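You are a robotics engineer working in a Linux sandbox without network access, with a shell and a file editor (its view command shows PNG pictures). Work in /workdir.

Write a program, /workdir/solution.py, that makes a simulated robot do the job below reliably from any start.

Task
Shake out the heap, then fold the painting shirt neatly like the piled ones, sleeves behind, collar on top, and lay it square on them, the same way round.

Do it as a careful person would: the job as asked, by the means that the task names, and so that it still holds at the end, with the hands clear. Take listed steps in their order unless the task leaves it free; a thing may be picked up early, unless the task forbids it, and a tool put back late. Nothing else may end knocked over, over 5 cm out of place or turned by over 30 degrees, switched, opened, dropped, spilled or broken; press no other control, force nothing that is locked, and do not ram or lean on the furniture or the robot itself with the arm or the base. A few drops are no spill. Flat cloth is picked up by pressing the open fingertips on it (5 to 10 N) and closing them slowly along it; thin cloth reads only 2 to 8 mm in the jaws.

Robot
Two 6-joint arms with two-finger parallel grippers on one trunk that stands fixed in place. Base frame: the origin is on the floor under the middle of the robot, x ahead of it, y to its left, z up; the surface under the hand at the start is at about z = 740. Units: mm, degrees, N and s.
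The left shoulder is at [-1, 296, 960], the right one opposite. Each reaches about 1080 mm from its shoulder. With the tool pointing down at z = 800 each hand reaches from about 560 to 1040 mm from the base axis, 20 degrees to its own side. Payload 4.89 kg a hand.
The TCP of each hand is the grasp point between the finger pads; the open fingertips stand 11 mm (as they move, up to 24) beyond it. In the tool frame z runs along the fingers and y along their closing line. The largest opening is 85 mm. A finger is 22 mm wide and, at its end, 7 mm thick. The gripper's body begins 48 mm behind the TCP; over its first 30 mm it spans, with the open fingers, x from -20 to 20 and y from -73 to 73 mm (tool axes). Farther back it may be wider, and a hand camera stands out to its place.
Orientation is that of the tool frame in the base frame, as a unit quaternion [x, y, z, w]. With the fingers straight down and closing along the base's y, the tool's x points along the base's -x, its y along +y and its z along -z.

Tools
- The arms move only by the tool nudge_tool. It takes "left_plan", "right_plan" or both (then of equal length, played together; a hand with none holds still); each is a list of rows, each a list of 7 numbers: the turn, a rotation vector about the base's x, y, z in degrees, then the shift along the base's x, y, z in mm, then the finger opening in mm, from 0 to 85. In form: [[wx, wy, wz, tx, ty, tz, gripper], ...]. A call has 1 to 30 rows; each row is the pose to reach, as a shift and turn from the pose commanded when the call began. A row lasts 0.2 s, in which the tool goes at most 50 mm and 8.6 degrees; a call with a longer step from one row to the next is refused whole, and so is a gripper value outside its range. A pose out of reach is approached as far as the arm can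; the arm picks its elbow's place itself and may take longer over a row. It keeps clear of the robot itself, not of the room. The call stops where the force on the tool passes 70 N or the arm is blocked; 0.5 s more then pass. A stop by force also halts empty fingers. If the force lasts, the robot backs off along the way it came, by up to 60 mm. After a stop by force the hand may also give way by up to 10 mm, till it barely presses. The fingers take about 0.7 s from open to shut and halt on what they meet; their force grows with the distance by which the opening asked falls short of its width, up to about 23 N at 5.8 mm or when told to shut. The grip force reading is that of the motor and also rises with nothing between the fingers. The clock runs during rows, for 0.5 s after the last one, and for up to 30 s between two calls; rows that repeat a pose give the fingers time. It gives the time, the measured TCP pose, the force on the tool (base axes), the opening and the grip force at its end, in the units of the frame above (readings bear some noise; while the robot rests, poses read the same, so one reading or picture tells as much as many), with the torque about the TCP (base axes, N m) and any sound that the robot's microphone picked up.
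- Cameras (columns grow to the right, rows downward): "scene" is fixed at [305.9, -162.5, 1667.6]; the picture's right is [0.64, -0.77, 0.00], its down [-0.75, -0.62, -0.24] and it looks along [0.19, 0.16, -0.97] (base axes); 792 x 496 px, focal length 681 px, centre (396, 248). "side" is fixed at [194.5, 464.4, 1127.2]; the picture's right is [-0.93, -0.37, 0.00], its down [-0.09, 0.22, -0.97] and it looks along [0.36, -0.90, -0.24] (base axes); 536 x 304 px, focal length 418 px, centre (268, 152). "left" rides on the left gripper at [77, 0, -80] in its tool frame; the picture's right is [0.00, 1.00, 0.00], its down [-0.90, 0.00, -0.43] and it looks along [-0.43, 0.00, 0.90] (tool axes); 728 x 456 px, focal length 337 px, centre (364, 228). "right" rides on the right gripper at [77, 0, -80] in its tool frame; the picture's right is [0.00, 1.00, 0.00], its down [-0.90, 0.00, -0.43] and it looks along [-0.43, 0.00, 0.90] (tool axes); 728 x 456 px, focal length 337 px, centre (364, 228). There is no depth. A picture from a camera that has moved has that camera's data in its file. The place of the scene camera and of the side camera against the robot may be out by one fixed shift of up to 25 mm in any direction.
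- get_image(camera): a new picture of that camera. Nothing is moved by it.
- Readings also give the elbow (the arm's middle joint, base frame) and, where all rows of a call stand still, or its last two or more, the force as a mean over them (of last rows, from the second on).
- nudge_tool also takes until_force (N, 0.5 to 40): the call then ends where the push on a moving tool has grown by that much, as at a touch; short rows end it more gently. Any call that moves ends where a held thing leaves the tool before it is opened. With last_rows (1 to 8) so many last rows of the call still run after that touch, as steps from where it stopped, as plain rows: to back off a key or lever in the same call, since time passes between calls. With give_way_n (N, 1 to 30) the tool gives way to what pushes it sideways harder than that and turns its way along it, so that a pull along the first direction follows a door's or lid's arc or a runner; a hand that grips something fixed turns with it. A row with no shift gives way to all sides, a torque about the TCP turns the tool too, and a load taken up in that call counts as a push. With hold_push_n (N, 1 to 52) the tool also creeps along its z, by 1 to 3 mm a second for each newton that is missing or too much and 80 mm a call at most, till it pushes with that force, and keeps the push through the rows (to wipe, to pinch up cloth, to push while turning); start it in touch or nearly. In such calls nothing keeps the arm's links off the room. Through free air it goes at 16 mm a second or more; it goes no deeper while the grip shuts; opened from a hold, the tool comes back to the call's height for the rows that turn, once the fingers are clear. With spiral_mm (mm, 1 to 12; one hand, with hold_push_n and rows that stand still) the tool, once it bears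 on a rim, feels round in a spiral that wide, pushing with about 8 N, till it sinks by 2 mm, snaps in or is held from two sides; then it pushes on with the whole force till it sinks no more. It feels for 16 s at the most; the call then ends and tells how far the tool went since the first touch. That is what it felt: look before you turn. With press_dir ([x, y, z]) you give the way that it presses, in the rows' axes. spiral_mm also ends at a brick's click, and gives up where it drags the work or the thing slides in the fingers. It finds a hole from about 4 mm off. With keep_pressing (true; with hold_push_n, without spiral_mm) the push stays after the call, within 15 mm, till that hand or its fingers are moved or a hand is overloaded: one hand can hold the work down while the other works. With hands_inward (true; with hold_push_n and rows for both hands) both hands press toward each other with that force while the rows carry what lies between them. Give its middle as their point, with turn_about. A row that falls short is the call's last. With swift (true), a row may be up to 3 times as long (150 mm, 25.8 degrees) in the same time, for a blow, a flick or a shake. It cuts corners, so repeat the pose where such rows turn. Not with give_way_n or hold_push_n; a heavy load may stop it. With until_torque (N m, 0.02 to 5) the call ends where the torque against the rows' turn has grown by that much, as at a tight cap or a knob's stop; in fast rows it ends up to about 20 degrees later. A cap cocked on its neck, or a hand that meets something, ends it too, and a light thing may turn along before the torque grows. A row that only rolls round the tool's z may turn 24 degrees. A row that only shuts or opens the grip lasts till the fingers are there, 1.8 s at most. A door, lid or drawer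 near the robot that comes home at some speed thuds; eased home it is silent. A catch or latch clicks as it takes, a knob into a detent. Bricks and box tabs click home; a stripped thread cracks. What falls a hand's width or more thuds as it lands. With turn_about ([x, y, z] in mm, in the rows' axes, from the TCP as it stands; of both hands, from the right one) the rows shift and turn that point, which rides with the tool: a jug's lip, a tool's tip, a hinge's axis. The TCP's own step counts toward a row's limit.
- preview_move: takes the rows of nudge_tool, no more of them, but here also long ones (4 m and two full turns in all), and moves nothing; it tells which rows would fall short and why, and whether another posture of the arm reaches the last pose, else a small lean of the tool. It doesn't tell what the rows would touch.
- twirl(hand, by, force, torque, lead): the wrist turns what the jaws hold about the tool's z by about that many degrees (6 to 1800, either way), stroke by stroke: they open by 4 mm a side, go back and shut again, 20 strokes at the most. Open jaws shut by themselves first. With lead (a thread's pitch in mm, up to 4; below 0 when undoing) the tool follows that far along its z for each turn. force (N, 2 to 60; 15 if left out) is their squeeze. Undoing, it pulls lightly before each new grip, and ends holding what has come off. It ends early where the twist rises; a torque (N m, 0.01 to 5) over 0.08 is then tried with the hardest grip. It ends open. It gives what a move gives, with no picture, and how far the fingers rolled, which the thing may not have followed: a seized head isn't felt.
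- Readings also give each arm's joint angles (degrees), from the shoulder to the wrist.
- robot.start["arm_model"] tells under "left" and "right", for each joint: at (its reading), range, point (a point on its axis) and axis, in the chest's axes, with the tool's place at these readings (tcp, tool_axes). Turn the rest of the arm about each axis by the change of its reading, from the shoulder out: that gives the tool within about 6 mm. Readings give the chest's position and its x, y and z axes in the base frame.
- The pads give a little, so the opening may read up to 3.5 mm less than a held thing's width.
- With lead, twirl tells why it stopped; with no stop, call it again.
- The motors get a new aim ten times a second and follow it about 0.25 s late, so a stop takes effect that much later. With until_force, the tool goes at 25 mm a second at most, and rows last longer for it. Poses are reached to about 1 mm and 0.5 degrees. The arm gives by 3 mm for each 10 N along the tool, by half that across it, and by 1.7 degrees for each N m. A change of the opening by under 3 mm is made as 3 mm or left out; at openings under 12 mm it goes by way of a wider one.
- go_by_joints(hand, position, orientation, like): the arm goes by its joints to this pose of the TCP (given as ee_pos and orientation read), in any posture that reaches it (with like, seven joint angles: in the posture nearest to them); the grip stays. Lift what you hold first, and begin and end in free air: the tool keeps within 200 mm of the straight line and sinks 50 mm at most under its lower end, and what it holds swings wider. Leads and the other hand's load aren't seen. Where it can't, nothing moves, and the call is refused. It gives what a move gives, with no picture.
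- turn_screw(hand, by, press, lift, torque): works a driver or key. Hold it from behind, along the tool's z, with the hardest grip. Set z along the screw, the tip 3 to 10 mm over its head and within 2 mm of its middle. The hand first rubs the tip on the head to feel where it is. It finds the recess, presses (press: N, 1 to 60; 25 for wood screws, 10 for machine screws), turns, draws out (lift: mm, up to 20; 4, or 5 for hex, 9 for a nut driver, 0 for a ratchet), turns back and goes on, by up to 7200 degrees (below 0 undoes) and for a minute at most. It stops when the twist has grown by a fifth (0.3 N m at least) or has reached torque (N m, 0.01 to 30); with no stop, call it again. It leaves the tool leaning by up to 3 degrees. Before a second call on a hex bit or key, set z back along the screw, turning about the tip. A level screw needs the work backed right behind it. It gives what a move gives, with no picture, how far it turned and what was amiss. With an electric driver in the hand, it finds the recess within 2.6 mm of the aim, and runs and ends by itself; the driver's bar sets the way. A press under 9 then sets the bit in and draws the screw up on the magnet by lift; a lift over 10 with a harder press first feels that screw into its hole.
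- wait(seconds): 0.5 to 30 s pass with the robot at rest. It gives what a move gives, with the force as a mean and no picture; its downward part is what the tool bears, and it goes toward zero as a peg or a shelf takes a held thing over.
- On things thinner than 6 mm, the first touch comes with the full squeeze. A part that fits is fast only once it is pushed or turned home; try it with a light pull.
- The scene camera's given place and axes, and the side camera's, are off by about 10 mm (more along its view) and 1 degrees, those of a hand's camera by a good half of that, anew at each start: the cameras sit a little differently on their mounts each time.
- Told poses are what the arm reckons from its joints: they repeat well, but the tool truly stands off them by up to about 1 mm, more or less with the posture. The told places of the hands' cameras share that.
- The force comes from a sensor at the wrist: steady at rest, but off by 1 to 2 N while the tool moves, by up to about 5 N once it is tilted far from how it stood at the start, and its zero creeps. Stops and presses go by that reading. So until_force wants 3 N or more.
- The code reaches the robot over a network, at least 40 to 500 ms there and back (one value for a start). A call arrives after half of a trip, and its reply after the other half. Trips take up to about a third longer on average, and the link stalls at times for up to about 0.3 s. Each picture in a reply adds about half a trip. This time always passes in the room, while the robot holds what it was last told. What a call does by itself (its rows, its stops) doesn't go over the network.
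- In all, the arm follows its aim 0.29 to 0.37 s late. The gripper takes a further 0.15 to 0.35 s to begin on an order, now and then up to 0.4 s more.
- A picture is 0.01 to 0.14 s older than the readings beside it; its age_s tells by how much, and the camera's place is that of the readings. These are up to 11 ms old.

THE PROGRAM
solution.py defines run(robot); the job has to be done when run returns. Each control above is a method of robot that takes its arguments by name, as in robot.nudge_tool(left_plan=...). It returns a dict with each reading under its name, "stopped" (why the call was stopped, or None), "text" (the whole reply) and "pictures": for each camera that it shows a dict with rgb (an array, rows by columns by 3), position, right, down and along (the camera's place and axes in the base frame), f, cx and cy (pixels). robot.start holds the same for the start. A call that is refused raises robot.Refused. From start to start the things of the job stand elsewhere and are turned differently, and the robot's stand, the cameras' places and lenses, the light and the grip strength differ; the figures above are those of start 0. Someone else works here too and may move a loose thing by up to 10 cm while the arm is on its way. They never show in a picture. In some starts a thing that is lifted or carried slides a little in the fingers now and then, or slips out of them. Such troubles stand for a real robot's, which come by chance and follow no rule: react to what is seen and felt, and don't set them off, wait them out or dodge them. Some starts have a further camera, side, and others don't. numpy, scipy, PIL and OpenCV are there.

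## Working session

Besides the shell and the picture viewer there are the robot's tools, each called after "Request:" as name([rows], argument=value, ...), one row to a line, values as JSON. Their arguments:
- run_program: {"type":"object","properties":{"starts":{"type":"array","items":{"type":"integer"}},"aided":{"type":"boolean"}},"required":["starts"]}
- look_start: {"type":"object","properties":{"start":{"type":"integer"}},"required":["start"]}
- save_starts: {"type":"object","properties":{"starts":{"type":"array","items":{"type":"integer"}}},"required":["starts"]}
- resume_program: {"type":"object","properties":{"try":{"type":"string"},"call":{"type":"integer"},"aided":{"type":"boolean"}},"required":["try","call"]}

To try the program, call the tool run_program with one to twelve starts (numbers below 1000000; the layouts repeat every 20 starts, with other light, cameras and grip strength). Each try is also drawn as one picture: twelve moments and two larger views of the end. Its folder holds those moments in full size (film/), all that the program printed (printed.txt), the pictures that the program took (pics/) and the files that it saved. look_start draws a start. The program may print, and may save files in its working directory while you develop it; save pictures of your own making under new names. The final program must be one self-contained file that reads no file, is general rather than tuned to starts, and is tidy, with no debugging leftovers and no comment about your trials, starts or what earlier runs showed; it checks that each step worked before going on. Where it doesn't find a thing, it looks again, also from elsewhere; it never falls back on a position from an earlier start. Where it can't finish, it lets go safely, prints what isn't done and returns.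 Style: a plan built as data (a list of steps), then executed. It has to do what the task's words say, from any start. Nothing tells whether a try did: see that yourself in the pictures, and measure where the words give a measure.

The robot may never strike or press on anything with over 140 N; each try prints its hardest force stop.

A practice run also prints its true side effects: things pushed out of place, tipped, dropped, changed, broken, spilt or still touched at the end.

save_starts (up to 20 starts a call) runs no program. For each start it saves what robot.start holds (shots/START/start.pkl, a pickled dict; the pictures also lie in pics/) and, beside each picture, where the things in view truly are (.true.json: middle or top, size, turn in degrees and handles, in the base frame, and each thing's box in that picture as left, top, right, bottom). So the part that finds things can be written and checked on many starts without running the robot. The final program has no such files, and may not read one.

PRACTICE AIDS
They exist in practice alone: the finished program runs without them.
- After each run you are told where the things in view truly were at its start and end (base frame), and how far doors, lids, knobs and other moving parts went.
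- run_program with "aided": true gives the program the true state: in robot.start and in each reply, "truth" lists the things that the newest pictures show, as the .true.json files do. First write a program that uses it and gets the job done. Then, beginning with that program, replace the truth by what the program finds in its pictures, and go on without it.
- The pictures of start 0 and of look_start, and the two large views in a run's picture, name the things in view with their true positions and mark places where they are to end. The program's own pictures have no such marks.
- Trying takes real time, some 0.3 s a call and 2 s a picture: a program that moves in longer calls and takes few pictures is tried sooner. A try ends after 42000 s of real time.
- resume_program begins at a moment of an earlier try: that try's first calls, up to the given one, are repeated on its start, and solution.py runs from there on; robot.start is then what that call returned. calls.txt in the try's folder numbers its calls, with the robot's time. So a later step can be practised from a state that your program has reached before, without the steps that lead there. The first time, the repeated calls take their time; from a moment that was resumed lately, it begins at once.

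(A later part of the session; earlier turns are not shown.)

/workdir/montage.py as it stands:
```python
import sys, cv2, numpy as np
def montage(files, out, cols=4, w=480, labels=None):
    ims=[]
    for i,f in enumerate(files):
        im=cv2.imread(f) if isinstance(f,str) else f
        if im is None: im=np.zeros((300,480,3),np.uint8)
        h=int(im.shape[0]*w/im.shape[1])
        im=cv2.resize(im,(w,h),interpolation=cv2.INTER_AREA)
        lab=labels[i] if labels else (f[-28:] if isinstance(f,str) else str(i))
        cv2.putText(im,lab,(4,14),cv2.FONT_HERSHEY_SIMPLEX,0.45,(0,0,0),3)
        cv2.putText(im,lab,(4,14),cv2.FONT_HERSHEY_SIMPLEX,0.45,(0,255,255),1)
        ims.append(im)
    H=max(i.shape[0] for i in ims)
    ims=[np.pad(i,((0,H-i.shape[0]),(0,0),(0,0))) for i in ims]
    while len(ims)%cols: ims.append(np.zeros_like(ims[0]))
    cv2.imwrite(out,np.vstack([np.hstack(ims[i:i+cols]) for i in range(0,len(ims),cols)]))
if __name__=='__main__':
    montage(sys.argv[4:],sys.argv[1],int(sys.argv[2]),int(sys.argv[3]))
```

```bash
cd /workdir && for n in 5 11 7 9 2 4; do echo "=== $n"; awk '/== shake/{f=1} f' runs/023_start$n/log.txt | grep -v "0.2 851" | cut -c1-210 | sed 's/stopped in row [0-9]* ([a-z]* hand): the force on the tool changed by as much as was asked;[ a-z]*/TAUT /; s/F\[[^]]*\]//g'; done
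```

```text
=== 5
== shake the shirt out and spread it face down 23.5
   hem None 3.6
   ends [403.6, -113.1] [525.8, -324.7]
   choice 12
[pinched] t=36.6  l:[411, -125, 742, -60, -6, 11]  g2.8 r:[519, -312, 744, 120, 6, -10]  g2.3
[taut] t=45.6 TAUT :[501, 259, 1106, -90, 0, 0]  g2.3 r:[501, -259, 1105, 90, 0, 0]  g2.
   choice 0
[laid] t=52.6  l:[340, 256, 766, -90, 0, 0]  g2.3 r:[340, -255, 766, 90, 0, 0]  g2.3
   truth [[589, 131, 742], [539, -162, 742], [342, -186, 755], [342, 260, 741]] [386, 20, 746] 0.6 782.0
   hem [[539.1, -160.1], [589.6, 134.7]] 0.8
   by hem None False 80.3
   choice 35
[pinched] t=70.7  l:[579, 125, 745, -100, 34, -6]  g2.1 r:[535, -147, 744, 80, 35, -6]  g1.6
[taut] t=76.5  l:[500, 146, 1203, -90, 0, 0]  g2.1 r:[500, -146, 1203, 90, 0, 0]  g1.6
   choice 38
[laid] t=84.3  l:[709, 146, 751, -90, 38, 0]  g2.1 r:[710, -145, 751, 90, 38, 0]  g1.6
   truth [[712, 157, 746], [716, -158, 750], [404, -153, 741], [415, 161, 746]] [288, -5, 742] 0.9 770.0
   truth [[712, 157, 746], [716, -158, 750], [404, -153, 741], [415, 161, 746]] [288, -5, 742] 0.9 770.0
   hem [[717.1, -154.4], [716.3, 159.4]] 0.5
   flat? [278.1, -4.7] -179.1 -179.9 435.9 157.4 162.8 [207.3, 194.4]
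== fold in the left side 92.9
   side 1 [151.8, 206.1] [428.3, 158.6]
   choice 35
[pinched] t=106.8  l:[704, 152, 744, 1, 0, 36]  g2.3 r:[427, 195, 744, 1, -1, 35]  g2.3
   choice 35
[folded] t=111.1  l:[705, 50, 753, 1, 1, -36]  g2.3 r:[388, -32, 759, 1, 0, -35]  g2.3
   truth [[675, 38, 750], [711, -147, 749], [400, -158, 741], [390, -2, 758]] [285, -11, 742] 0.7 772.0
   truth [[675, 38, 750], [711, -147, 749], [400, -158, 741], [390, -2, 758]] [285, -11, 742] 0.7 772.0
   edge [95, 88, 81, 72, 66, 64, 65, 67, 68, 69, 70, 69, 70]
TROUBLE the side did not fold straight
=== 11
== shake the shirt out and spread it face down 24.1
   hem None 3.6
   ends [354.0, -14.9] [475.8, -226.6]
   choice 12
[pinched] t=38.6  l:[361, -27, 742, -60, -6, 10]  g2.9 r:[469, -215, 743, 120, 6, -10]  g2.1
[taut] t=47.0  l:[501, 259, 1106, -90, 0, 0]  g2.9 r:[500, -259, 1106, 90, 0, 0]  g2.1
   choice 0
[laid] t=54.2  l:[341, 259, 767, -90, 0, 0]  g2.5 r:[340, -259, 766, 90, 0, 0]  g2.1
   truth [[587, 154, 742], [543, -156, 743], [363, -179, 751], [350, 263, 742]] [386, 22, 746] 0.6 783.0
   hem [[545.1, -155.9], [582.5, 149.7]] 0.9
   by hem None False 83.0
   choice 35
[pinched] t=72.1  l:[580, 138, 745, -97, 35, -4]  g2.1 r:[541, -143, 745, 83, 35, -4]  g1.5
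[taut] t=78.1  l:[500, 146, 1203, -90, 0, 0]  g1.5 r:[500, -146, 1203, 90, 0, 0]  g1.5
   choice 38
[laid] t=86.0  l:[710, 146, 751, -90, 38, 0]  g1.5 r:[710, -145, 751, 90, 38, 0]  g1.5
   truth [[713, 163, 744], [713, -160, 749], [398, -150, 741], [405, 153, 741]] [286, 1, 743] 1.0 767.0
   truth [[713, 163, 744], [713, -160, 749], [398, -150, 741], [405, 153, 741]] [286, 1, 743] 1.0 767.0
   hem [[713.3, -158.8], [710.4, 156.6]] 0.5
   flat? [276.4, 0.6] 179.8 -179.5 438.6 158.9 162.7 [208.9, 199.3]
== fold in the left side 94.9
   side 1 [155.8, 207.6] [421.6, 160.0]
   choice 35
[pinched] t=107.1  l:[698, 149, 745, 0, 0, 35]  g2.1 r:[433, 198, 744, 0, 0, 35]  g2.1
   choice 35
[folded] t=111.5  l:[698, 47, 752, 0, 0, -35]  g2.1 r:[385, -29, 758, 0, 0, -35]  g2.1
   truth [[713, 49, 750], [713, -156, 748], [399, -151, 741], [426, -50, 755]] [288, -2, 742] 0.7 772.0
   truth [[713, 49, 750], [713, -156, 748], [399, -151, 741], [426, -50, 755]] [288, -2, 742] 0.7 772.0
   edge [77, 77, 75, 75, 76, 78, 81, 83, 87, 90, 93, 96, 98]
== fold in the right side 122.3
   side -1 [162.9, -199.9] [425.7, -156.8]
   choice 35
[pinched] t=135.4  l:[438, -190, 744, 0, 0, -35]  g2.5 r:[702, -149, 744, 0, 0, -35]  g0.0
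TROUBLE the right hand does not hold the cloth
=== 7
== shake the shirt out and spread it face down 22.4
   hem None 3.6
   ends [352.3, -14.7] [472.9, -226.0]
   choice 12
[pinched] t=38.8  l:[360, -27, 742, -60, -6, 10]  g3.5 r:[466, -214, 743, 120, 6, -11]  g2.0
[taut] t=46.9  l:[500, 259, 1106, -90, 0, 0]  g3.2 r:[499, -259, 1106, 90, 0, 0]  g2.0
   choice 0
[laid] t=53.7  l:[340, 260, 766, -90, 0, 0]  g3.2 r:[340, -260, 766, 90, 0, 0]  g2.0
   truth [[541, 150, 742], [585, -157, 742], [365, -270, 741], [354, 161, 741]] [394, -48, 746] 0.6 784.0
   hem [[584.1, -160.0], [534.5, 145.4]] 0.8
   by hem None False 99.2
   choice 35
[pinched] t=70.3  l:[533, 132, 744, -81, 35, 6]  g2.5 r:[575, -149, 745, 99, 34, 5]  g2.5
[taut] t=76.1  l:[500, 146, 1203, -90, 0, 0]  g2.0 r:[500, -146, 1203, 90, 0, 0]  g2.5
   choice 38
[laid] t=83.8  l:[710, 147, 751, -90, 38, 0]  g2.0 r:[709, -146, 751, 90, 38, 0]  g2.5
   truth [[719, 159, 745], [716, -150, 751], [408, -153, 741], [430, 162, 741]] [298, -5, 742] 0.9 770.0
   truth [[719, 159, 745], [716, -150, 751], [408, -153, 741], [430, 162, 741]] [298, -5, 742] 0.9 770.0
   hem [[716.4, -157.0], [717.1, 153.3]] 0.3
   flat? [286.3, -5.8] -179.5 179.9 427.1 156.9 161.9 [192.2, 192.4]
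== fold in the left side 92.3
   side 1 [166.2, 191.0] [420.5, 158.0]
   choice 35
[pinched] t=106.0  l:[706, 147, 744, 1, 0, 35]  g2.5 r:[450, 178, 743, 1, 0, 35]  g3.2
   choice 35
[folded] t=110.5  l:[704, 46, 751, 0, 1, -35]  g2.5 r:[397, -33, 761, 0, 0, -35]  g3.2
   truth [[606, -45, 753], [709, -129, 748], [401, -163, 741], [385, -7, 777]] [281, -25, 742] 0.6 779.0
   truth [[606, -45, 753], [709, -129, 748], [401, -163, 741], [385, -7, 777]] [281, -25, 742] 0.6 779.0
   edge [74, 72, 66, 59, 55, 52, 48, 45, 45, 47, 47, 47, 1]
TROUBLE the side did not fold straight
=== 9
== shake the shirt out and spread it face down 26.0
   hem None 3.6
   ends [363.9, -15.5] [484.9, -225.2]
   choice 12
[pinched] t=41.4  l:[371, -28, 745, -60, -6, 11]  g3.1 r:[479, -213, 742, 120, 6, -11]  g2.3
[taut] t=50.0  l:[500, 259, 1106, -90, 0, 0]  g3.1 r:[501, -259, 1106, 90, 0, 0]  g2.3
   choice 0
[laid] t=57.5  l:[340, 258, 767, -90, 0, 0]  g3.1 r:[340, -259, 767, 90, 0, 0]  g2.3
   truth [[604, -154, 742], [539, 154, 742], [277, 135, 747], [370, -302, 755]] [410, -68, 742] 0.7 768.0
   truth [[604, -154, 742], [539, 154, 742], [277, 135, 747], [370, -302, 755]] [410, -68, 742] 0.7 768.0
   hem [[603.5, -151.0], [533.5, 149.8]] 0.5
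   by hem [0.4, -0.9] True 103.1
   choice 35
[pinched] t=80.9  l:[529, 136, 746, -77, 34, 8]  g2.0 r:[594, -141, 745, -77, 34, 8]  g2.0
[taut] t=87.2  l:[500, 146, 1203, -90, 0, 0]  g2.0 r:[501, -145, 1203, -90, 0, 0]  g2.0
   choice 38
[laid] t=96.0  l:[320, -71, 751, 0, 0, -38]  g2.0 r:[611, -70, 751, 0, 0, -38]  g2.0
   truth [[624, -74, 749], [319, -79, 750], [303, 112, 748], [640, 57, 754]] [466, 149, 749] 0.5 789.0
   hem [[318.6, -77.5], [618.7, -71.8]] 2.0
   by hem None False 1.1
   choice 35
[pinched] t=118.1  l:[607, -71, 744, 1, 1, -35]  g1.6 r:[330, -73, 745, 1, 0, -35]  g2.3
[taut] t=125.6  l:[500, 146, 1203, 90, 0, 1]  g1.6 r:[500, -146, 1202, 90, 0, 0]  g2.0
   choice 38
[laid] t=133.9  l:[711, 146, 750, 90, 38, 0]  g1.6 r:[711, -146, 751, 90, 38, 0]  g2.0
   truth [[706, 146, 747], [719, -158, 749], [436, -147, 747], [382, 163, 751]] [284, -28, 742] 0.8 769.0
   truth [[706, 146, 747], [719, -158, 749], [436, -147, 747], [382, 163, 751]] [284, -28, 742] 0.8 769.0
   hem [[715.1, -153.8], [703.8, 151.2]] 0.7
   flat? [280.5, -33.0] -175.8 -177.9 435.8 144.5 154.7 [199.4, 142.2]
   by hem None False 92.1
   choice 35
[pinched] t=155.5  l:[698, 139, 745, -88, 35, 1]  g2.3 r:[708, -142, 746, 92, 35, 1]  g2.3
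[taut] t=162.0  l:[501, 146, 1203, -90, 0, 0]  g1.6 r:[500, -146, 1203, 90, 0, 0]  g2.3
   choice 38
[laid] t=170.3  l:[710, 146, 751, -90, 38, 0]  g1.6 r:[711, -146, 751, 90, 38, 0]  g2.3
   truth [[711, 152, 749], [716, -161, 746], [424, -190, 747], [380, 186, 750]] [280, -17, 742] 0.9 773.0
   truth [[711, 152, 749], [716, -161, 746], [424, -190, 747], [380, 186, 750]] [280, -17, 742] 0.9 773.0
   hem [[713.4, -155.9], [705.3, 153.9]] 0.2
   flat? [275.3, -20.5] -177.4 -178.5 434.1 150.3 159.7 [208.2, 184.2]
== fold in the left side 179.7
   side 1 [124.4, 207.1] [425.1, 156.1]
   choice 35
[pinched] t=192.2  l:[693, 145, 745, 3, -2, 35]  g2.0 r:[391, 183, 744, 3, -2, 35]  g1.6
   choice 35
[folded] t=196.9  l:[698, 50, 753, 3, 2, -35]  g2.0 r:[385, -45, 758, 3, 2, -35]  g1.6
   truth [[714, 16, 746], [715, -162, 745], [424, -190, 747], [383, -51, 748]] [282, -15, 742] 0.7 779.0
   truth [[714, 16, 746], [715, -162, 745], [424, -190, 747], [383, -51, 748]] [282, -15, 742] 0.7 779.0
   edge [93, 92, 92, 89, 90, 90, 89, 89, 88, 87, 87, 86, 86]
== fold in the right side 208.9
   side -1 [145.3, -183.1] [419.4, -157.3]
   choice 35
[pinched] t=222.1  l:[428, -188, 745, 3, 2, -35]  g2.3 r:[701, -150, 743, 3, 2, -35]  g2.3
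   choice 35
[folded] t=226.8  l:[382, 14, 759, 3, -2, 35]  g2.3 r:[696, -51, 753, 3, -1, 35]  g2.3
   truth [[712, 13, 746], [709, -45, 752], [384, 20, 758], [383, -39, 747]] [282, -13, 742] 0.5 788.0
   edge [82, 86, 84, 83, 83, 82, 81, 84, 85, 87, 90, 91, 91]
== fold the hem up to the collar 235.8
   choice 35
[pinched] t=246.6  l:[700, 63, 745, -76, 34, 9]  g3.5 r:[704, -72, 748, 81, 35, -5]  g2.3
   choice 35
[folded] t=251.7  l:[316, 50, 764, -90, -35, 6]  g3.1 r:[322, -93, 763, 95, -34, -9]  g2.0
   truth [[302, -1, 753], [316, -67, 758], [363, 18, 752], [368, -40, 747]] [266, -19, 742] 0.3 777.0
   bundle [263.1, -25.6] -175.0 230.4 [[98, 101, 103, 103, 99, 95, 97, 97, 97], [99, 98, 98, 97, 97, 96, 95, 94, 93]]
== lay the shirt on the pile 258.6
   truth [[302, -1, 753], [316, -67, 758], [363, 18, 752], [368, -40, 747]] [266, -19, 742] 0.3 777.0
   pile [441.5, -472.4] 8.7 775.0
   choice 35
[pinched] t=274.5  l:[309, 65, 745, -96, -35, 4]  g3.9 r:[323, -104, 746, 106, -34, -10]  g3.9
TROUBLE the left hand does not hold the cloth
=== 2
== shake the shirt out and spread it face down 24.6
   hem None 3.6
   ends [366.2, -14.2] [485.9, -225.2]
   choice 12
[pinched] t=38.4  l:[373, -26, 743, -60, -6, 11]  g1.9 r:[480, -214, 742, 119, 6, -10]  g2.4
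[taut] t=46.9  l:[501, 260, 1106, -90, 0, 0]  g1.9 r:[501, -259, 1106, 90, 0, 0]  g2.4
   choice 0
[laid] t=54.0  l:[341, 259, 766, -90, 0, 0]  g1.9 r:[341, -260, 767, 90, 0, 0]  g2.4
   truth [[597, -149, 742], [556, 156, 746], [290, 161, 741], [357, -274, 751]] [399, -47, 742] 0.7 770.0
   hem [[600.3, -149.6], [555.0, 153.1]] 0.6
   by hem [0.3, -1.0] True 98.5
   choice 35
[pinched] t=72.2  l:[550, 141, 744, -82, 35, 5]  g1.6 r:[593, -139, 743, -82, 35, 5]  g1.6
[taut] t=78.3  l:[500, 146, 1203, -90, 0, 0]  g1.6 r:[501, -146, 1203, -90, 0, 0]  g1.6
   choice 38
[laid] t=86.8  l:[319, -70, 752, 0, 0, -38]  g1.2 r:[611, -70, 752, 0, 0, -38]  g1.6
   truth [[621, -68, 749], [316, -58, 770], [270, 92, 744], [685, 81, 753]] [462, 137, 742] 0.6 784.0
   hem [[316.7, -80.1], [622.3, -92.8]] 1.0
   by hem None False -2.4
   preview left hand would fall short: row 1, 2 (row 1: the arm would meet the other arm; short by 38.0 mm and 3.0 degrees; another posture of the arm reaches th
   choice 30
[pinched] t=106.9  l:[611, -90, 745, -2, -1, -30]  g3.6 r:[329, -75, 744, -2, -1, -30]  g1.9
[taut] t=114.3  l:[501, 145, 1203, 90, 0, 0]  g3.1 r:[500, -146, 1203, 90, 0, 0]  g1.9
   choice 38
[laid] t=122.5  l:[709, 145, 751, 90, 38, 0]  g2.9 r:[710, -145, 751, 90, 38, 0]  g1.9
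   truth [[685, 150, 747], [687, -143, 759], [453, -171, 741], [451, 191, 755]] [322, -5, 744] 0.8 775.0
   truth [[685, 150, 747], [687, -143, 759], [453, -171, 741], [451, 191, 755]] [322, -5, 744] 0.8 775.0
   hem [[713.0, -157.5], [717.7, 153.5]] 0.9
   flat? [322.0, -10.4] -178.8 179.1 403.2 145.7 159.2 [208.6, 189.7]
   by hem None False 89.1
   choice 35
[pinched] t=142.3  l:[712, 142, 746, -91, 36, 0]  g2.9 r:[710, -146, 743, 89, 35, -1]  g1.6
[taut] t=148.5  l:[500, 146, 1204, -90, 0, 0]  g2.4 r:[501, -146, 1204, 90, 0, 0]  g1.6
   choice 38
[laid] t=156.4  l:[709, 146, 751, -90, 38, 0]  g2.4 r:[709, -146, 751, 90, 38, 0]  g1.6
   truth [[682, 150, 746], [682, -122, 766], [447, -163, 741], [434, 192, 755]] [318, 1, 744] 0.8 779.0
   truth [[682, 150, 746], [682, -122, 766], [447, -163, 741], [434, 192, 755]] [318, 1, 744] 0.8 779.0
   hem [[713.9, -139.3], [713.6, 153.7]] 1.0
   flat? [318.4, -1.3] -178.8 -179.9 404.7 144.6 153.3 [200.5, 190.7]
   by hem None False 90.1
   choice 35
[pinched] t=176.4  l:[709, 142, 747, -90, 35, 0]  g2.4 r:[711, -127, 744, 90, 35, 0]  g1.9
[taut] t=182.6  l:[500, 146, 1204, -90, 0, 0]  g2.4 r:[500, -145, 1204, 90, 0, 0]  g1.6
   choice 38
[laid] t=190.6  l:[709, 145, 752, -90, 38, 0]  g1.9 r:[709, -145, 751, 90, 38, 0]  g1.6
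   truth [[682, 155, 749], [679, -124, 764], [442, -152, 741], [429, 168, 750]] [314, 3, 754] 0.8 774.0
   truth [[682, 155, 749], [679, -124, 764], [442, -152, 741], [429, 168, 750]] [314, 3, 754] 0.8 774.0
   hem [[713.5, -129.0], [712.2, 158.1]] 1.4
   flat? [315.5, 3.4] -178.4 -179.7 406.7 136.9 155.3 [180.7, 190.6]
   by hem None False 90.3
   choice 35
[pinched] t=210.7  l:[709, 146, 746, -90, 35, 0]  g1.9 r:[706, -117, 744, 90, 35, 0]  g1.9
[taut] t=216.9  l:[500, 146, 1203, -90, 0, 0]  g1.9 r:[500, -146, 1204, 90, 0, 0]  g1.9
   choice 38
[laid] t=224.8  l:[709, 145, 751, -90, 38, 0]  g1.9 r:[709, -145, 751, 90, 38, 0]  g1.9
TROUBLE the shirt does not lie flat
=== 4
== shake the shirt out and spread it face down 20.7
   hem None 3.6
   ends [365.9, -17.7] [485.7, -225.7]
   choice 12
[pinched] t=36.4  l:[373, -30, 745, -60, -6, 11]  g2.3 r:[480, -214, 742, 120, 6, -10]  g3.7
[taut] t=44.8 TAUT :[500, 259, 1106, -90, 0, 0]  g2.3 r:[500, -259, 1107, 90, 0, 0]  g3.
   choice 0
[laid] t=51.4  l:[339, 255, 766, -90, 0, 0]  g2.3 r:[339, -255, 767, 90, 0, 0]  g3.2
   truth [[586, -153, 742], [570, 162, 748], [314, 192, 741], [353, -261, 741]] [403, -26, 742] 0.7 772.0
   hem [[585.9, -154.0], [566.5, 157.4]] 0.7
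   by hem [0.2, -1.0] True 93.6
   choice 35
[pinched] t=67.0  l:[561, 145, 744, -86, 35, 2]  g2.1 r:[577, -142, 744, -86, 35, 2]  g2.1
[taut] t=72.5  l:[501, 146, 1203, -90, -1, 0]  g1.6 r:[501, -146, 1203, -90, 0, 0]  g2.1
   choice 38
[laid] t=80.5  l:[319, -70, 751, 0, 0, -38]  g1.6 r:[611, -71, 752, 0, 0, -38]  g2.1
   truth [[625, -70, 769], [311, -70, 770], [272, 106, 741], [675, 51, 761]] [466, 159, 742] 0.5 792.0
   hem [[311.9, -80.4], [628.0, -79.5]] 1.4
   by hem None False 0.2
   choice 35
[pinched] t=98.8  l:[615, -75, 743, 0, 0, -36]  g1.6 r:[323, -76, 744, 0, 0, -35]  g2.1
[taut] t=105.7  l:[500, 146, 1203, 90, 0, 0]  g1.6 r:[500, -146, 1204, 90, 0, 0]  g2.1
   choice 38
[laid] t=113.1  l:[711, 146, 751, 90, 38, 0]  g1.6 r:[710, -146, 751, 90, 38, 0]  g2.1
   truth [[689, 130, 767], [698, -148, 770], [461, -174, 741], [453, 177, 743]] [318, -10, 744] 0.8 779.0
   truth [[689, 130, 767], [698, -148, 770], [461, -174, 741], [453, 177, 743]] [318, -10, 744] 0.8 779.0
   hem [[696.5, -160.8], [704.7, 140.4]] 1.9
   flat? [316.8, -20.6] -178.4 178.4 401.3 143.4 153.0 [192.9, 178.2]
   by hem None False 88.4
   choice 35
[pinched] t=130.8  l:[705, 128, 744, -92, 35, -1]  g2.3 r:[700, -149, 745, 88, 35, -1]  g3.2
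[taut] t=136.5  l:[500, 146, 1203, -90, 0, 0]  g2.3 r:[500, -145, 1204, 90, 0, 0]  g2.3
   choice 38
[laid] t=143.9  l:[710, 146, 751, -90, 38, 0]  g2.3 r:[710, -145, 752, 90, 38, 0]  g2.8
   truth [[703, 130, 758], [709, -144, 765], [468, -173, 741], [445, 191, 741]] [325, -9, 744] 0.8 771.0
   truth [[703, 130, 758], [709, -144, 765], [468, -173, 741], [445, 191, 741]] [325, -9, 744] 0.8 771.0
   hem [[722.9, -146.5], [714.5, 149.8]] 1.2
   flat? [325.0, -19.4] -176.9 -178.4 402.7 148.7 156.5 [204.0, 182.2]
   by hem None False 91.6
   choice 35
[pinched] t=161.9  l:[716, 138, 743, -88, 35, 1]  g2.1 r:[717, -134, 744, 92, 35, 1]  g2.3
[taut] t=167.6  l:[499, 145, 1203, -90, 0, 0]  g2.1 r:[500, -146, 1203, 90, 0, 0]  g2.3
   choice 38
[laid] t=175.1  l:[710, 146, 751, -90, 38, 0]  g2.1 r:[711, -146, 751, 90, 38, 0]  g2.3
   truth [[702, 125, 753], [707, -150, 762], [465, -169, 741], [450, 178, 742]] [312, -23, 747] 0.8 774.0
   truth [[702, 125, 753], [707, -150, 762], [465, -169, 741], [450, 178, 742]] [312, -23, 747] 0.8 774.0
   hem [[719.0, -158.7], [710.7, 141.6]] 1.0
   flat? [313.3, -36.7] -176.0 -178.4 412.8 145.6 155.8 [201.7, 167.8]
   by hem None False 91.6
   choice 35
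[pinched] t=192.1  l:[707, 129, 743, -88, 35, 1]  g2.1 r:[716, -147, 744, 91, 35, 1]  g2.1
[taut] t=197.9  l:[500, 146, 1203, -90, 0, 0]  g2.1 r:[500, -146, 1203, 90, 0, 0]  g2.1
   choice 38
[laid] t=205.4  l:[710, 146, 751, -90, 38, 0]  g2.1 r:[710, -146, 751, 90, 38, 1]  g2.1
TROUBLE the shirt does not lie flat
```

```bash
cd /workdir && python3 -c "
from montage import montage
import glob
fs=[]
for n in (5,11,7,0,16,3,19,18):
    fs+=sorted(glob.glob(f'runs/023_start{n}/top*.jpg'))[2:]
montage(fs,'tmp/m.png',5,380,[f[9:] for f in fs])
fs=[]
for n in (9,2,4):
    fs+=sorted(glob.glob(f'runs/023_start{n}/top*.jpg'))[2:]
montage(fs,'tmp/m2.png',5,380,[f[9:] for f in fs])
"
```

```text
(no output)
```

View /workdir/tmp/m.png

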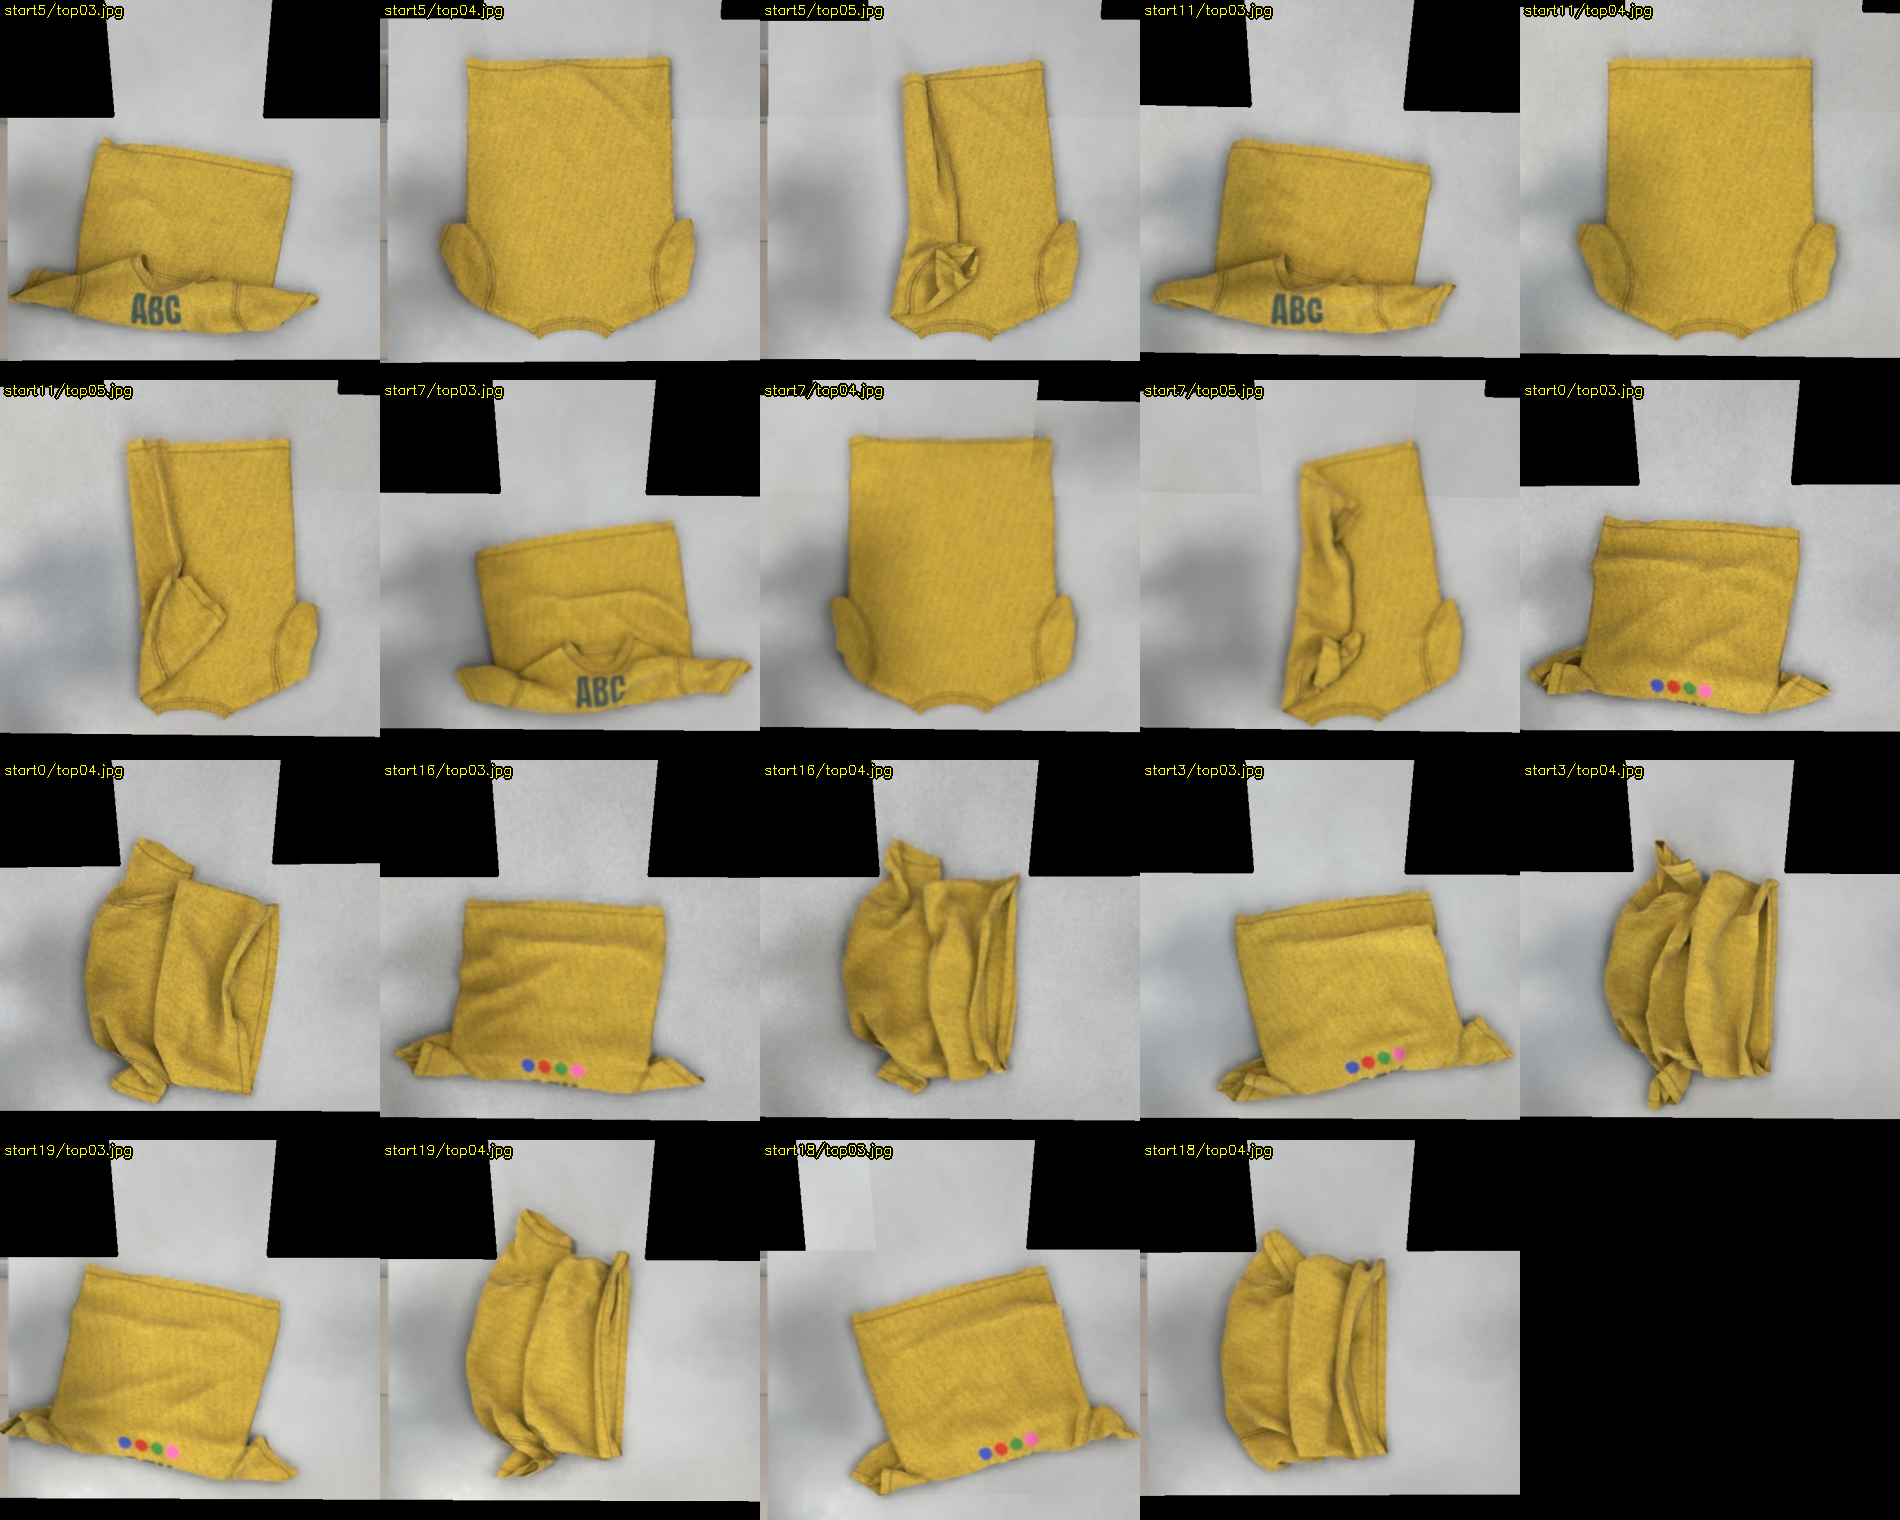

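View /workdir/tmp/m2.png

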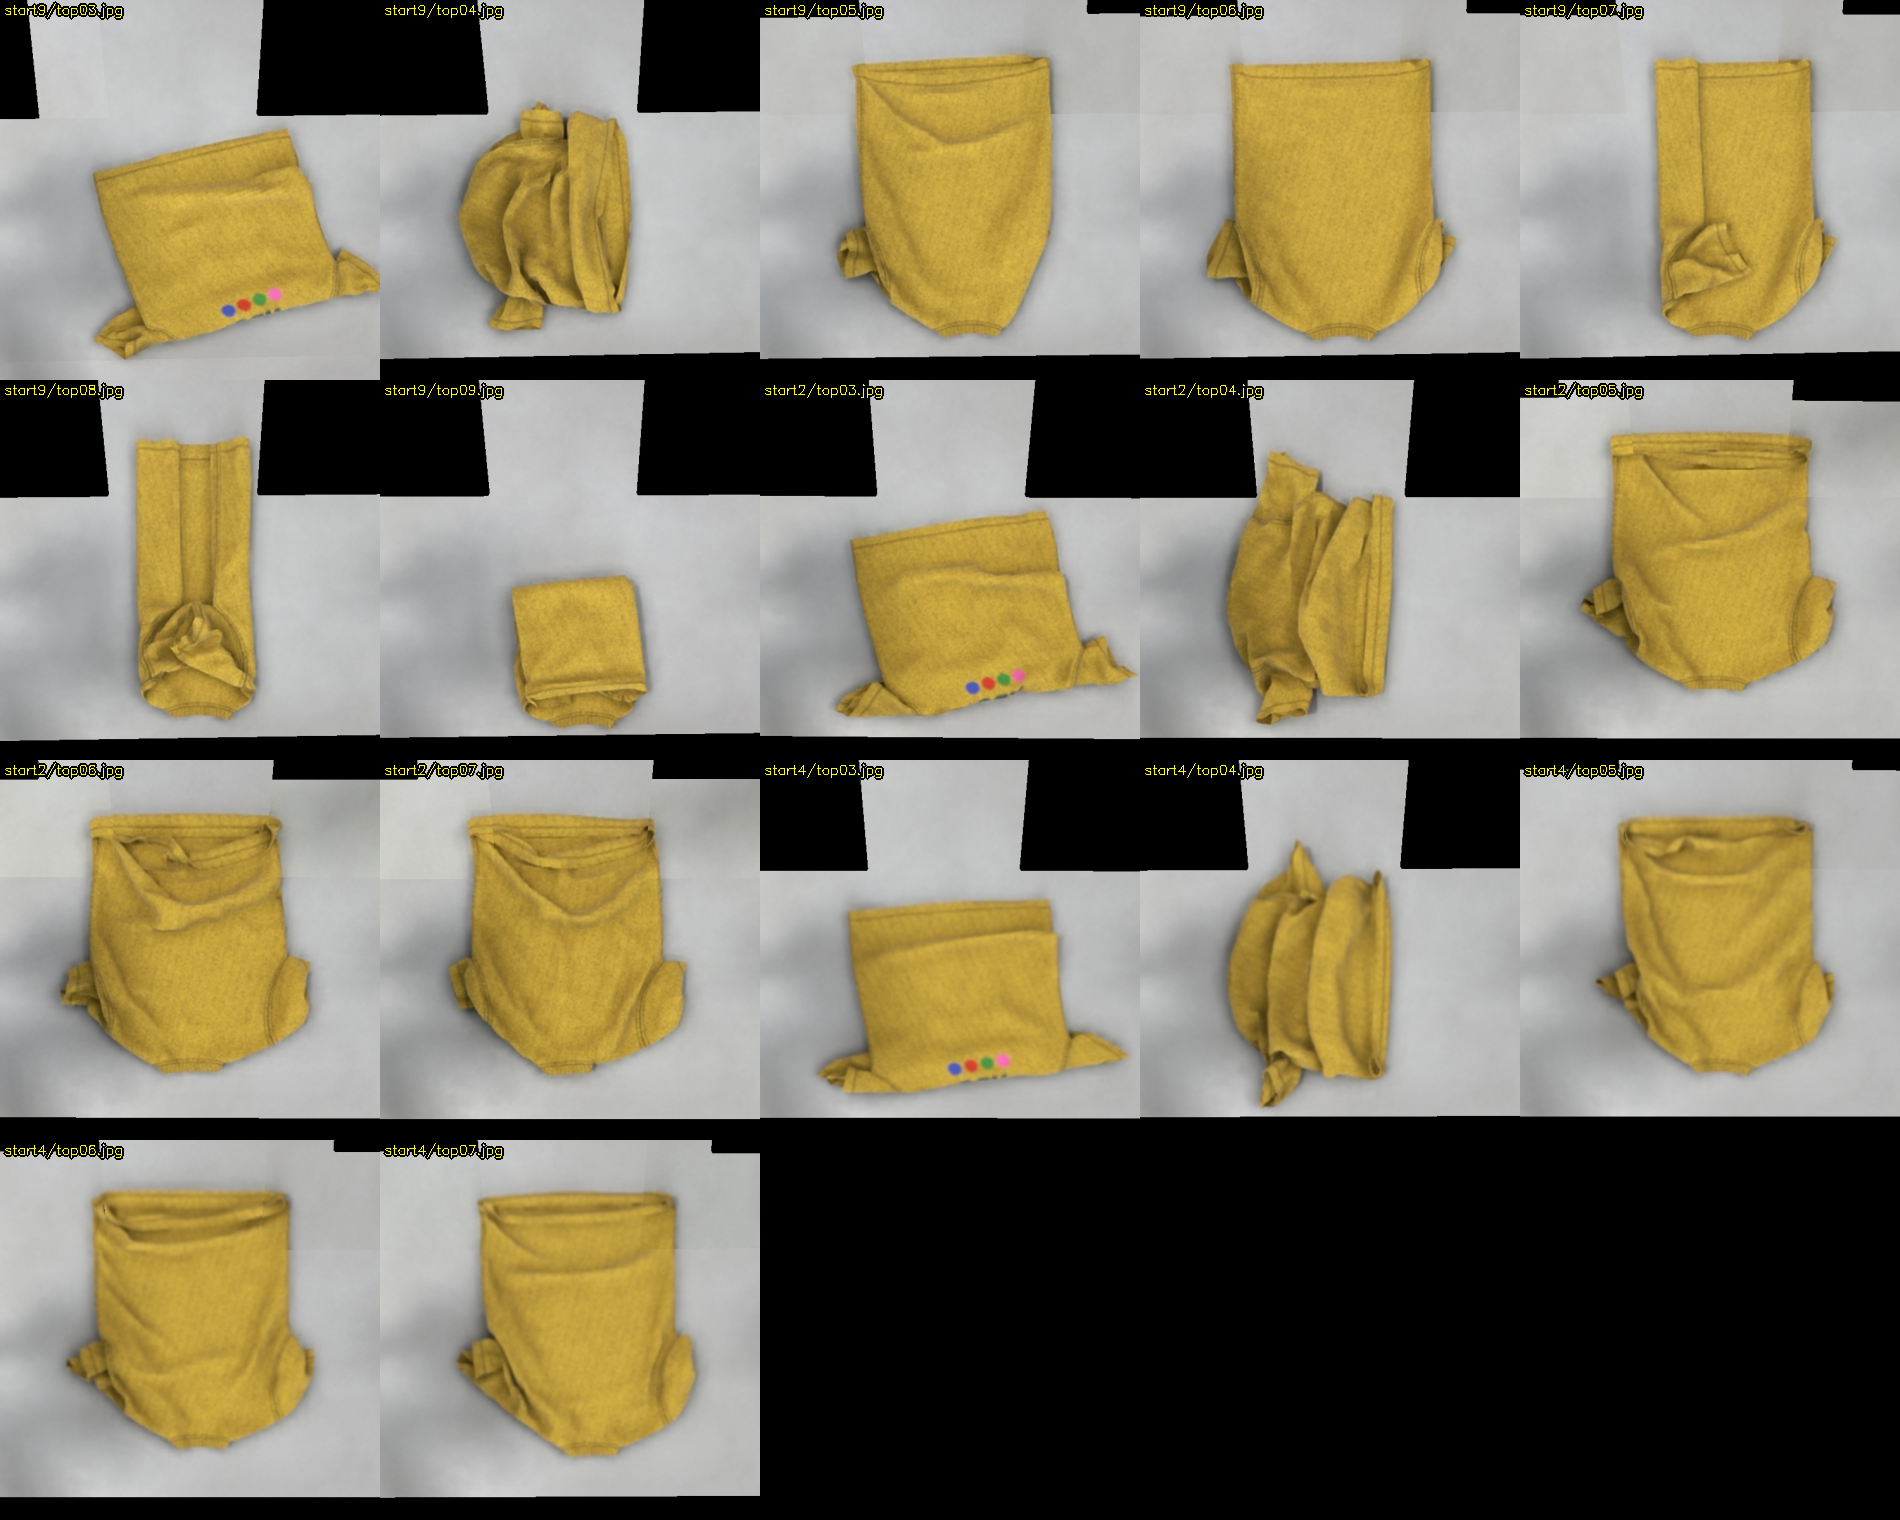

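View /workdir/runs/023_start11/film.png

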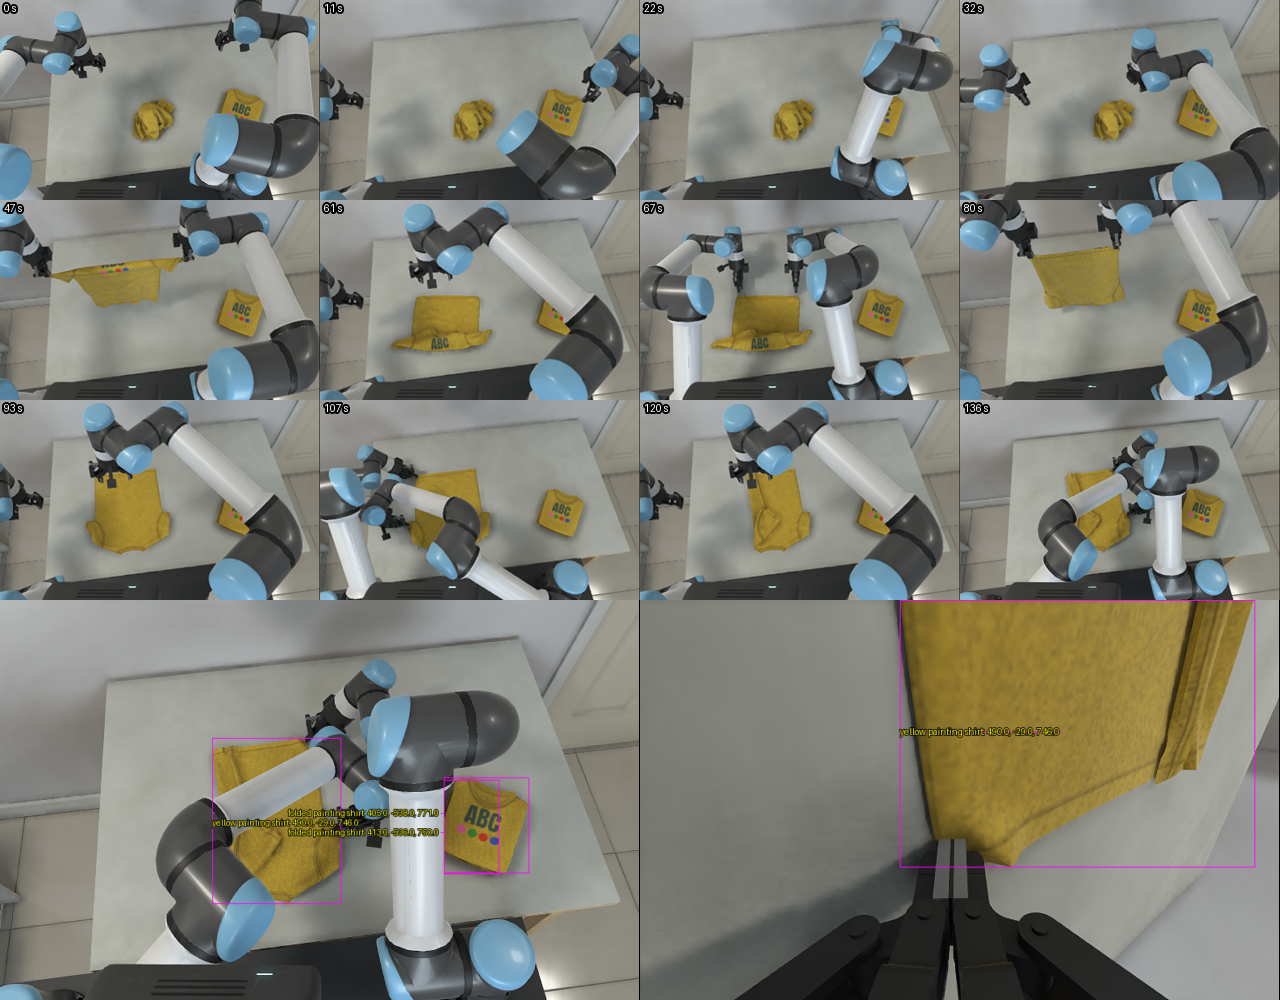

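```bash
cd /workdir && grep -n "def \|^[A-Z]" runs/019_start1/solution.py | head -80; sed -n '/def hem_lay/,/^def /p;/def lay_hem/,/^def /p;/def by_hem/,/^def /p' runs/019_start1/solution.py | head -70
```

```text
3:HANDS=('left','right'); SIDE={'left':1,'right':-1}
4:TABLE=741.0; TIP=24.0
5:X,Y,Z=np.eye(3)
6:DOWN=Rot.from_quat([0,1,0,0])
9:def log(*a):
13:def variant(): return int(re.search(r'start(\d+)',os.getcwd()).group(1))
14:def runno(): return int(re.search(r'(\d+)_start',os.getcwd()).group(1))
15:def unit(v): v=np.asarray(v,float); return v/np.linalg.norm(v)
16:def perp(v): return np.array([-v[1],v[0]])
17:def heading(v): return np.degrees(np.arctan2(v[1],v[0]))
18:def wrap(a,about=0): return (a-about+180)%360-180+about
19:def P(xy,z,yaw=0,lean=(0,0),grip=0):
22:def rot_of(p): return Rot.from_rotvec([-p[5],p[4],0],degrees=True)*Rot.from_euler('z',p[3],degrees=True)*DOWN
23:def tcp_of(p): return p[:3]-rot_of(p).apply([0,0,TIP])
24:def mod(p,dz=0,d=(0,0),z=None,grip=None,lean=None,yaw=None,xy=None,back=0):
33:    def __init__(s,robot):
36:    def width(s,h): return s.last[h+'_grip_width']
37:    def pose(s,h):
44:    def plan(s,h,poses):
47:    def say(s,tag=''):
50:    def shirt(s):
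53:    def move(s,ways,step=45,turn=8,hold=0,check=True,**kw):
85:    def go(s,left=None,right=None,**kw):
87:    def reaches(s,ways):
91:    def fly(s,**ways): return s.move(ways,step=80,turn=20,swift=True,hold=1)
92:    def pic(s,cam):
96:def brief(b):
99:PARK={'left':P((430,370),980,grip=85),'right':P((430,-420),1000,grip=85)}
100:def pick(name='count'):
105:def view(b,x=450,y=0,z=1170,lean=0):
108:def low(p):
110:def pinch(b,grips,push=7,rows=1,clear=50,slide=None):
119:def let_go(b,hands,opening=24,back=35):
125:def abreast(c,w,z,lean=(0,0),yaw=90,out=0):
127:def join(*stages): return {h:[s[h] for s in stages] for h in stages[0]}
128:def gap(b): return np.linalg.norm(b.pose('left')[:2]-b.pose('right')[:2])
129:def spread(b,way,w0,wmax,yaw=90,L=440,endlean=40,yc=0,shakes=2,slack=8,zend=10,xend=None,pics=False):
149:ORIGIN=np.array([100.,-950.]); MAP_SIZE=(950,1500)
150:def camera(picture,mount):
153:def lens(picture): return np.array([[picture['f'],0,picture['cx']-.5],[0,picture['f'],picture['cy']-.5],[0,0,1]])
154:def project(picture,mount,points):
158:def disc(r): return cv2.getStructuringElement(cv2.MORPH_ELLIPSE,(2*r+1,2*r+1))
161:    def __init__(s,picture,mount,z):
179:    def outlines(s):
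182:    def whole(s,outline):
185:    def spots(s,tint):
192:    def prints(s):
201:def area(outline): return cv2.contourArea(outline.astype(np.float32))
202:def inside(outline,p): return cv2.pointPolygonTest(outline.astype(np.float32),tuple(map(float,p)),True)
203:def eye_pose(xy,z,yaw,lean):
206:def fit_mount(sights,z):
207:    def misfit(v):
212:def resample(outline,step=2):
219:def turns(pts,span):
222:def corners(pts,span=15,least=30):
225:def find_hems(pts):
238:def extreme(pts,way,band=3):
244:    def __init__(s,origin,up):
246:    def at(s,u,v): return s.origin-s.up*u+s.across*v
247:    def of(s,p): return np.stack([(s.origin-p)@s.up,(p-s.origin)@s.across],-1)
248:def neck_frame(pts,foot,up):
255:MOUNT=np.zeros(6)
256:def calibrate(b):
272:def look(b,z=745,x=450):
276:def edge_grip(point,out,yaw,lean=35,opening=30,before=22):
278:def hover(p): return mod(p,dz=110)
279:def release(b,away,opening=24,back=22):
285:def arch(start,end,height,n=8):
290:def fold_side(b,pts,f,length,side,HALF=94.5,pics=False):
310:def best_lean(b,make,leans=(35,30,25,20,14,8,0)):
314:def fold_across(b,pts,f,length,pics=False,collar=False,U=36):
326:    def path(lean):
337:def flat_frame(pts):
341:def run(robot):
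```

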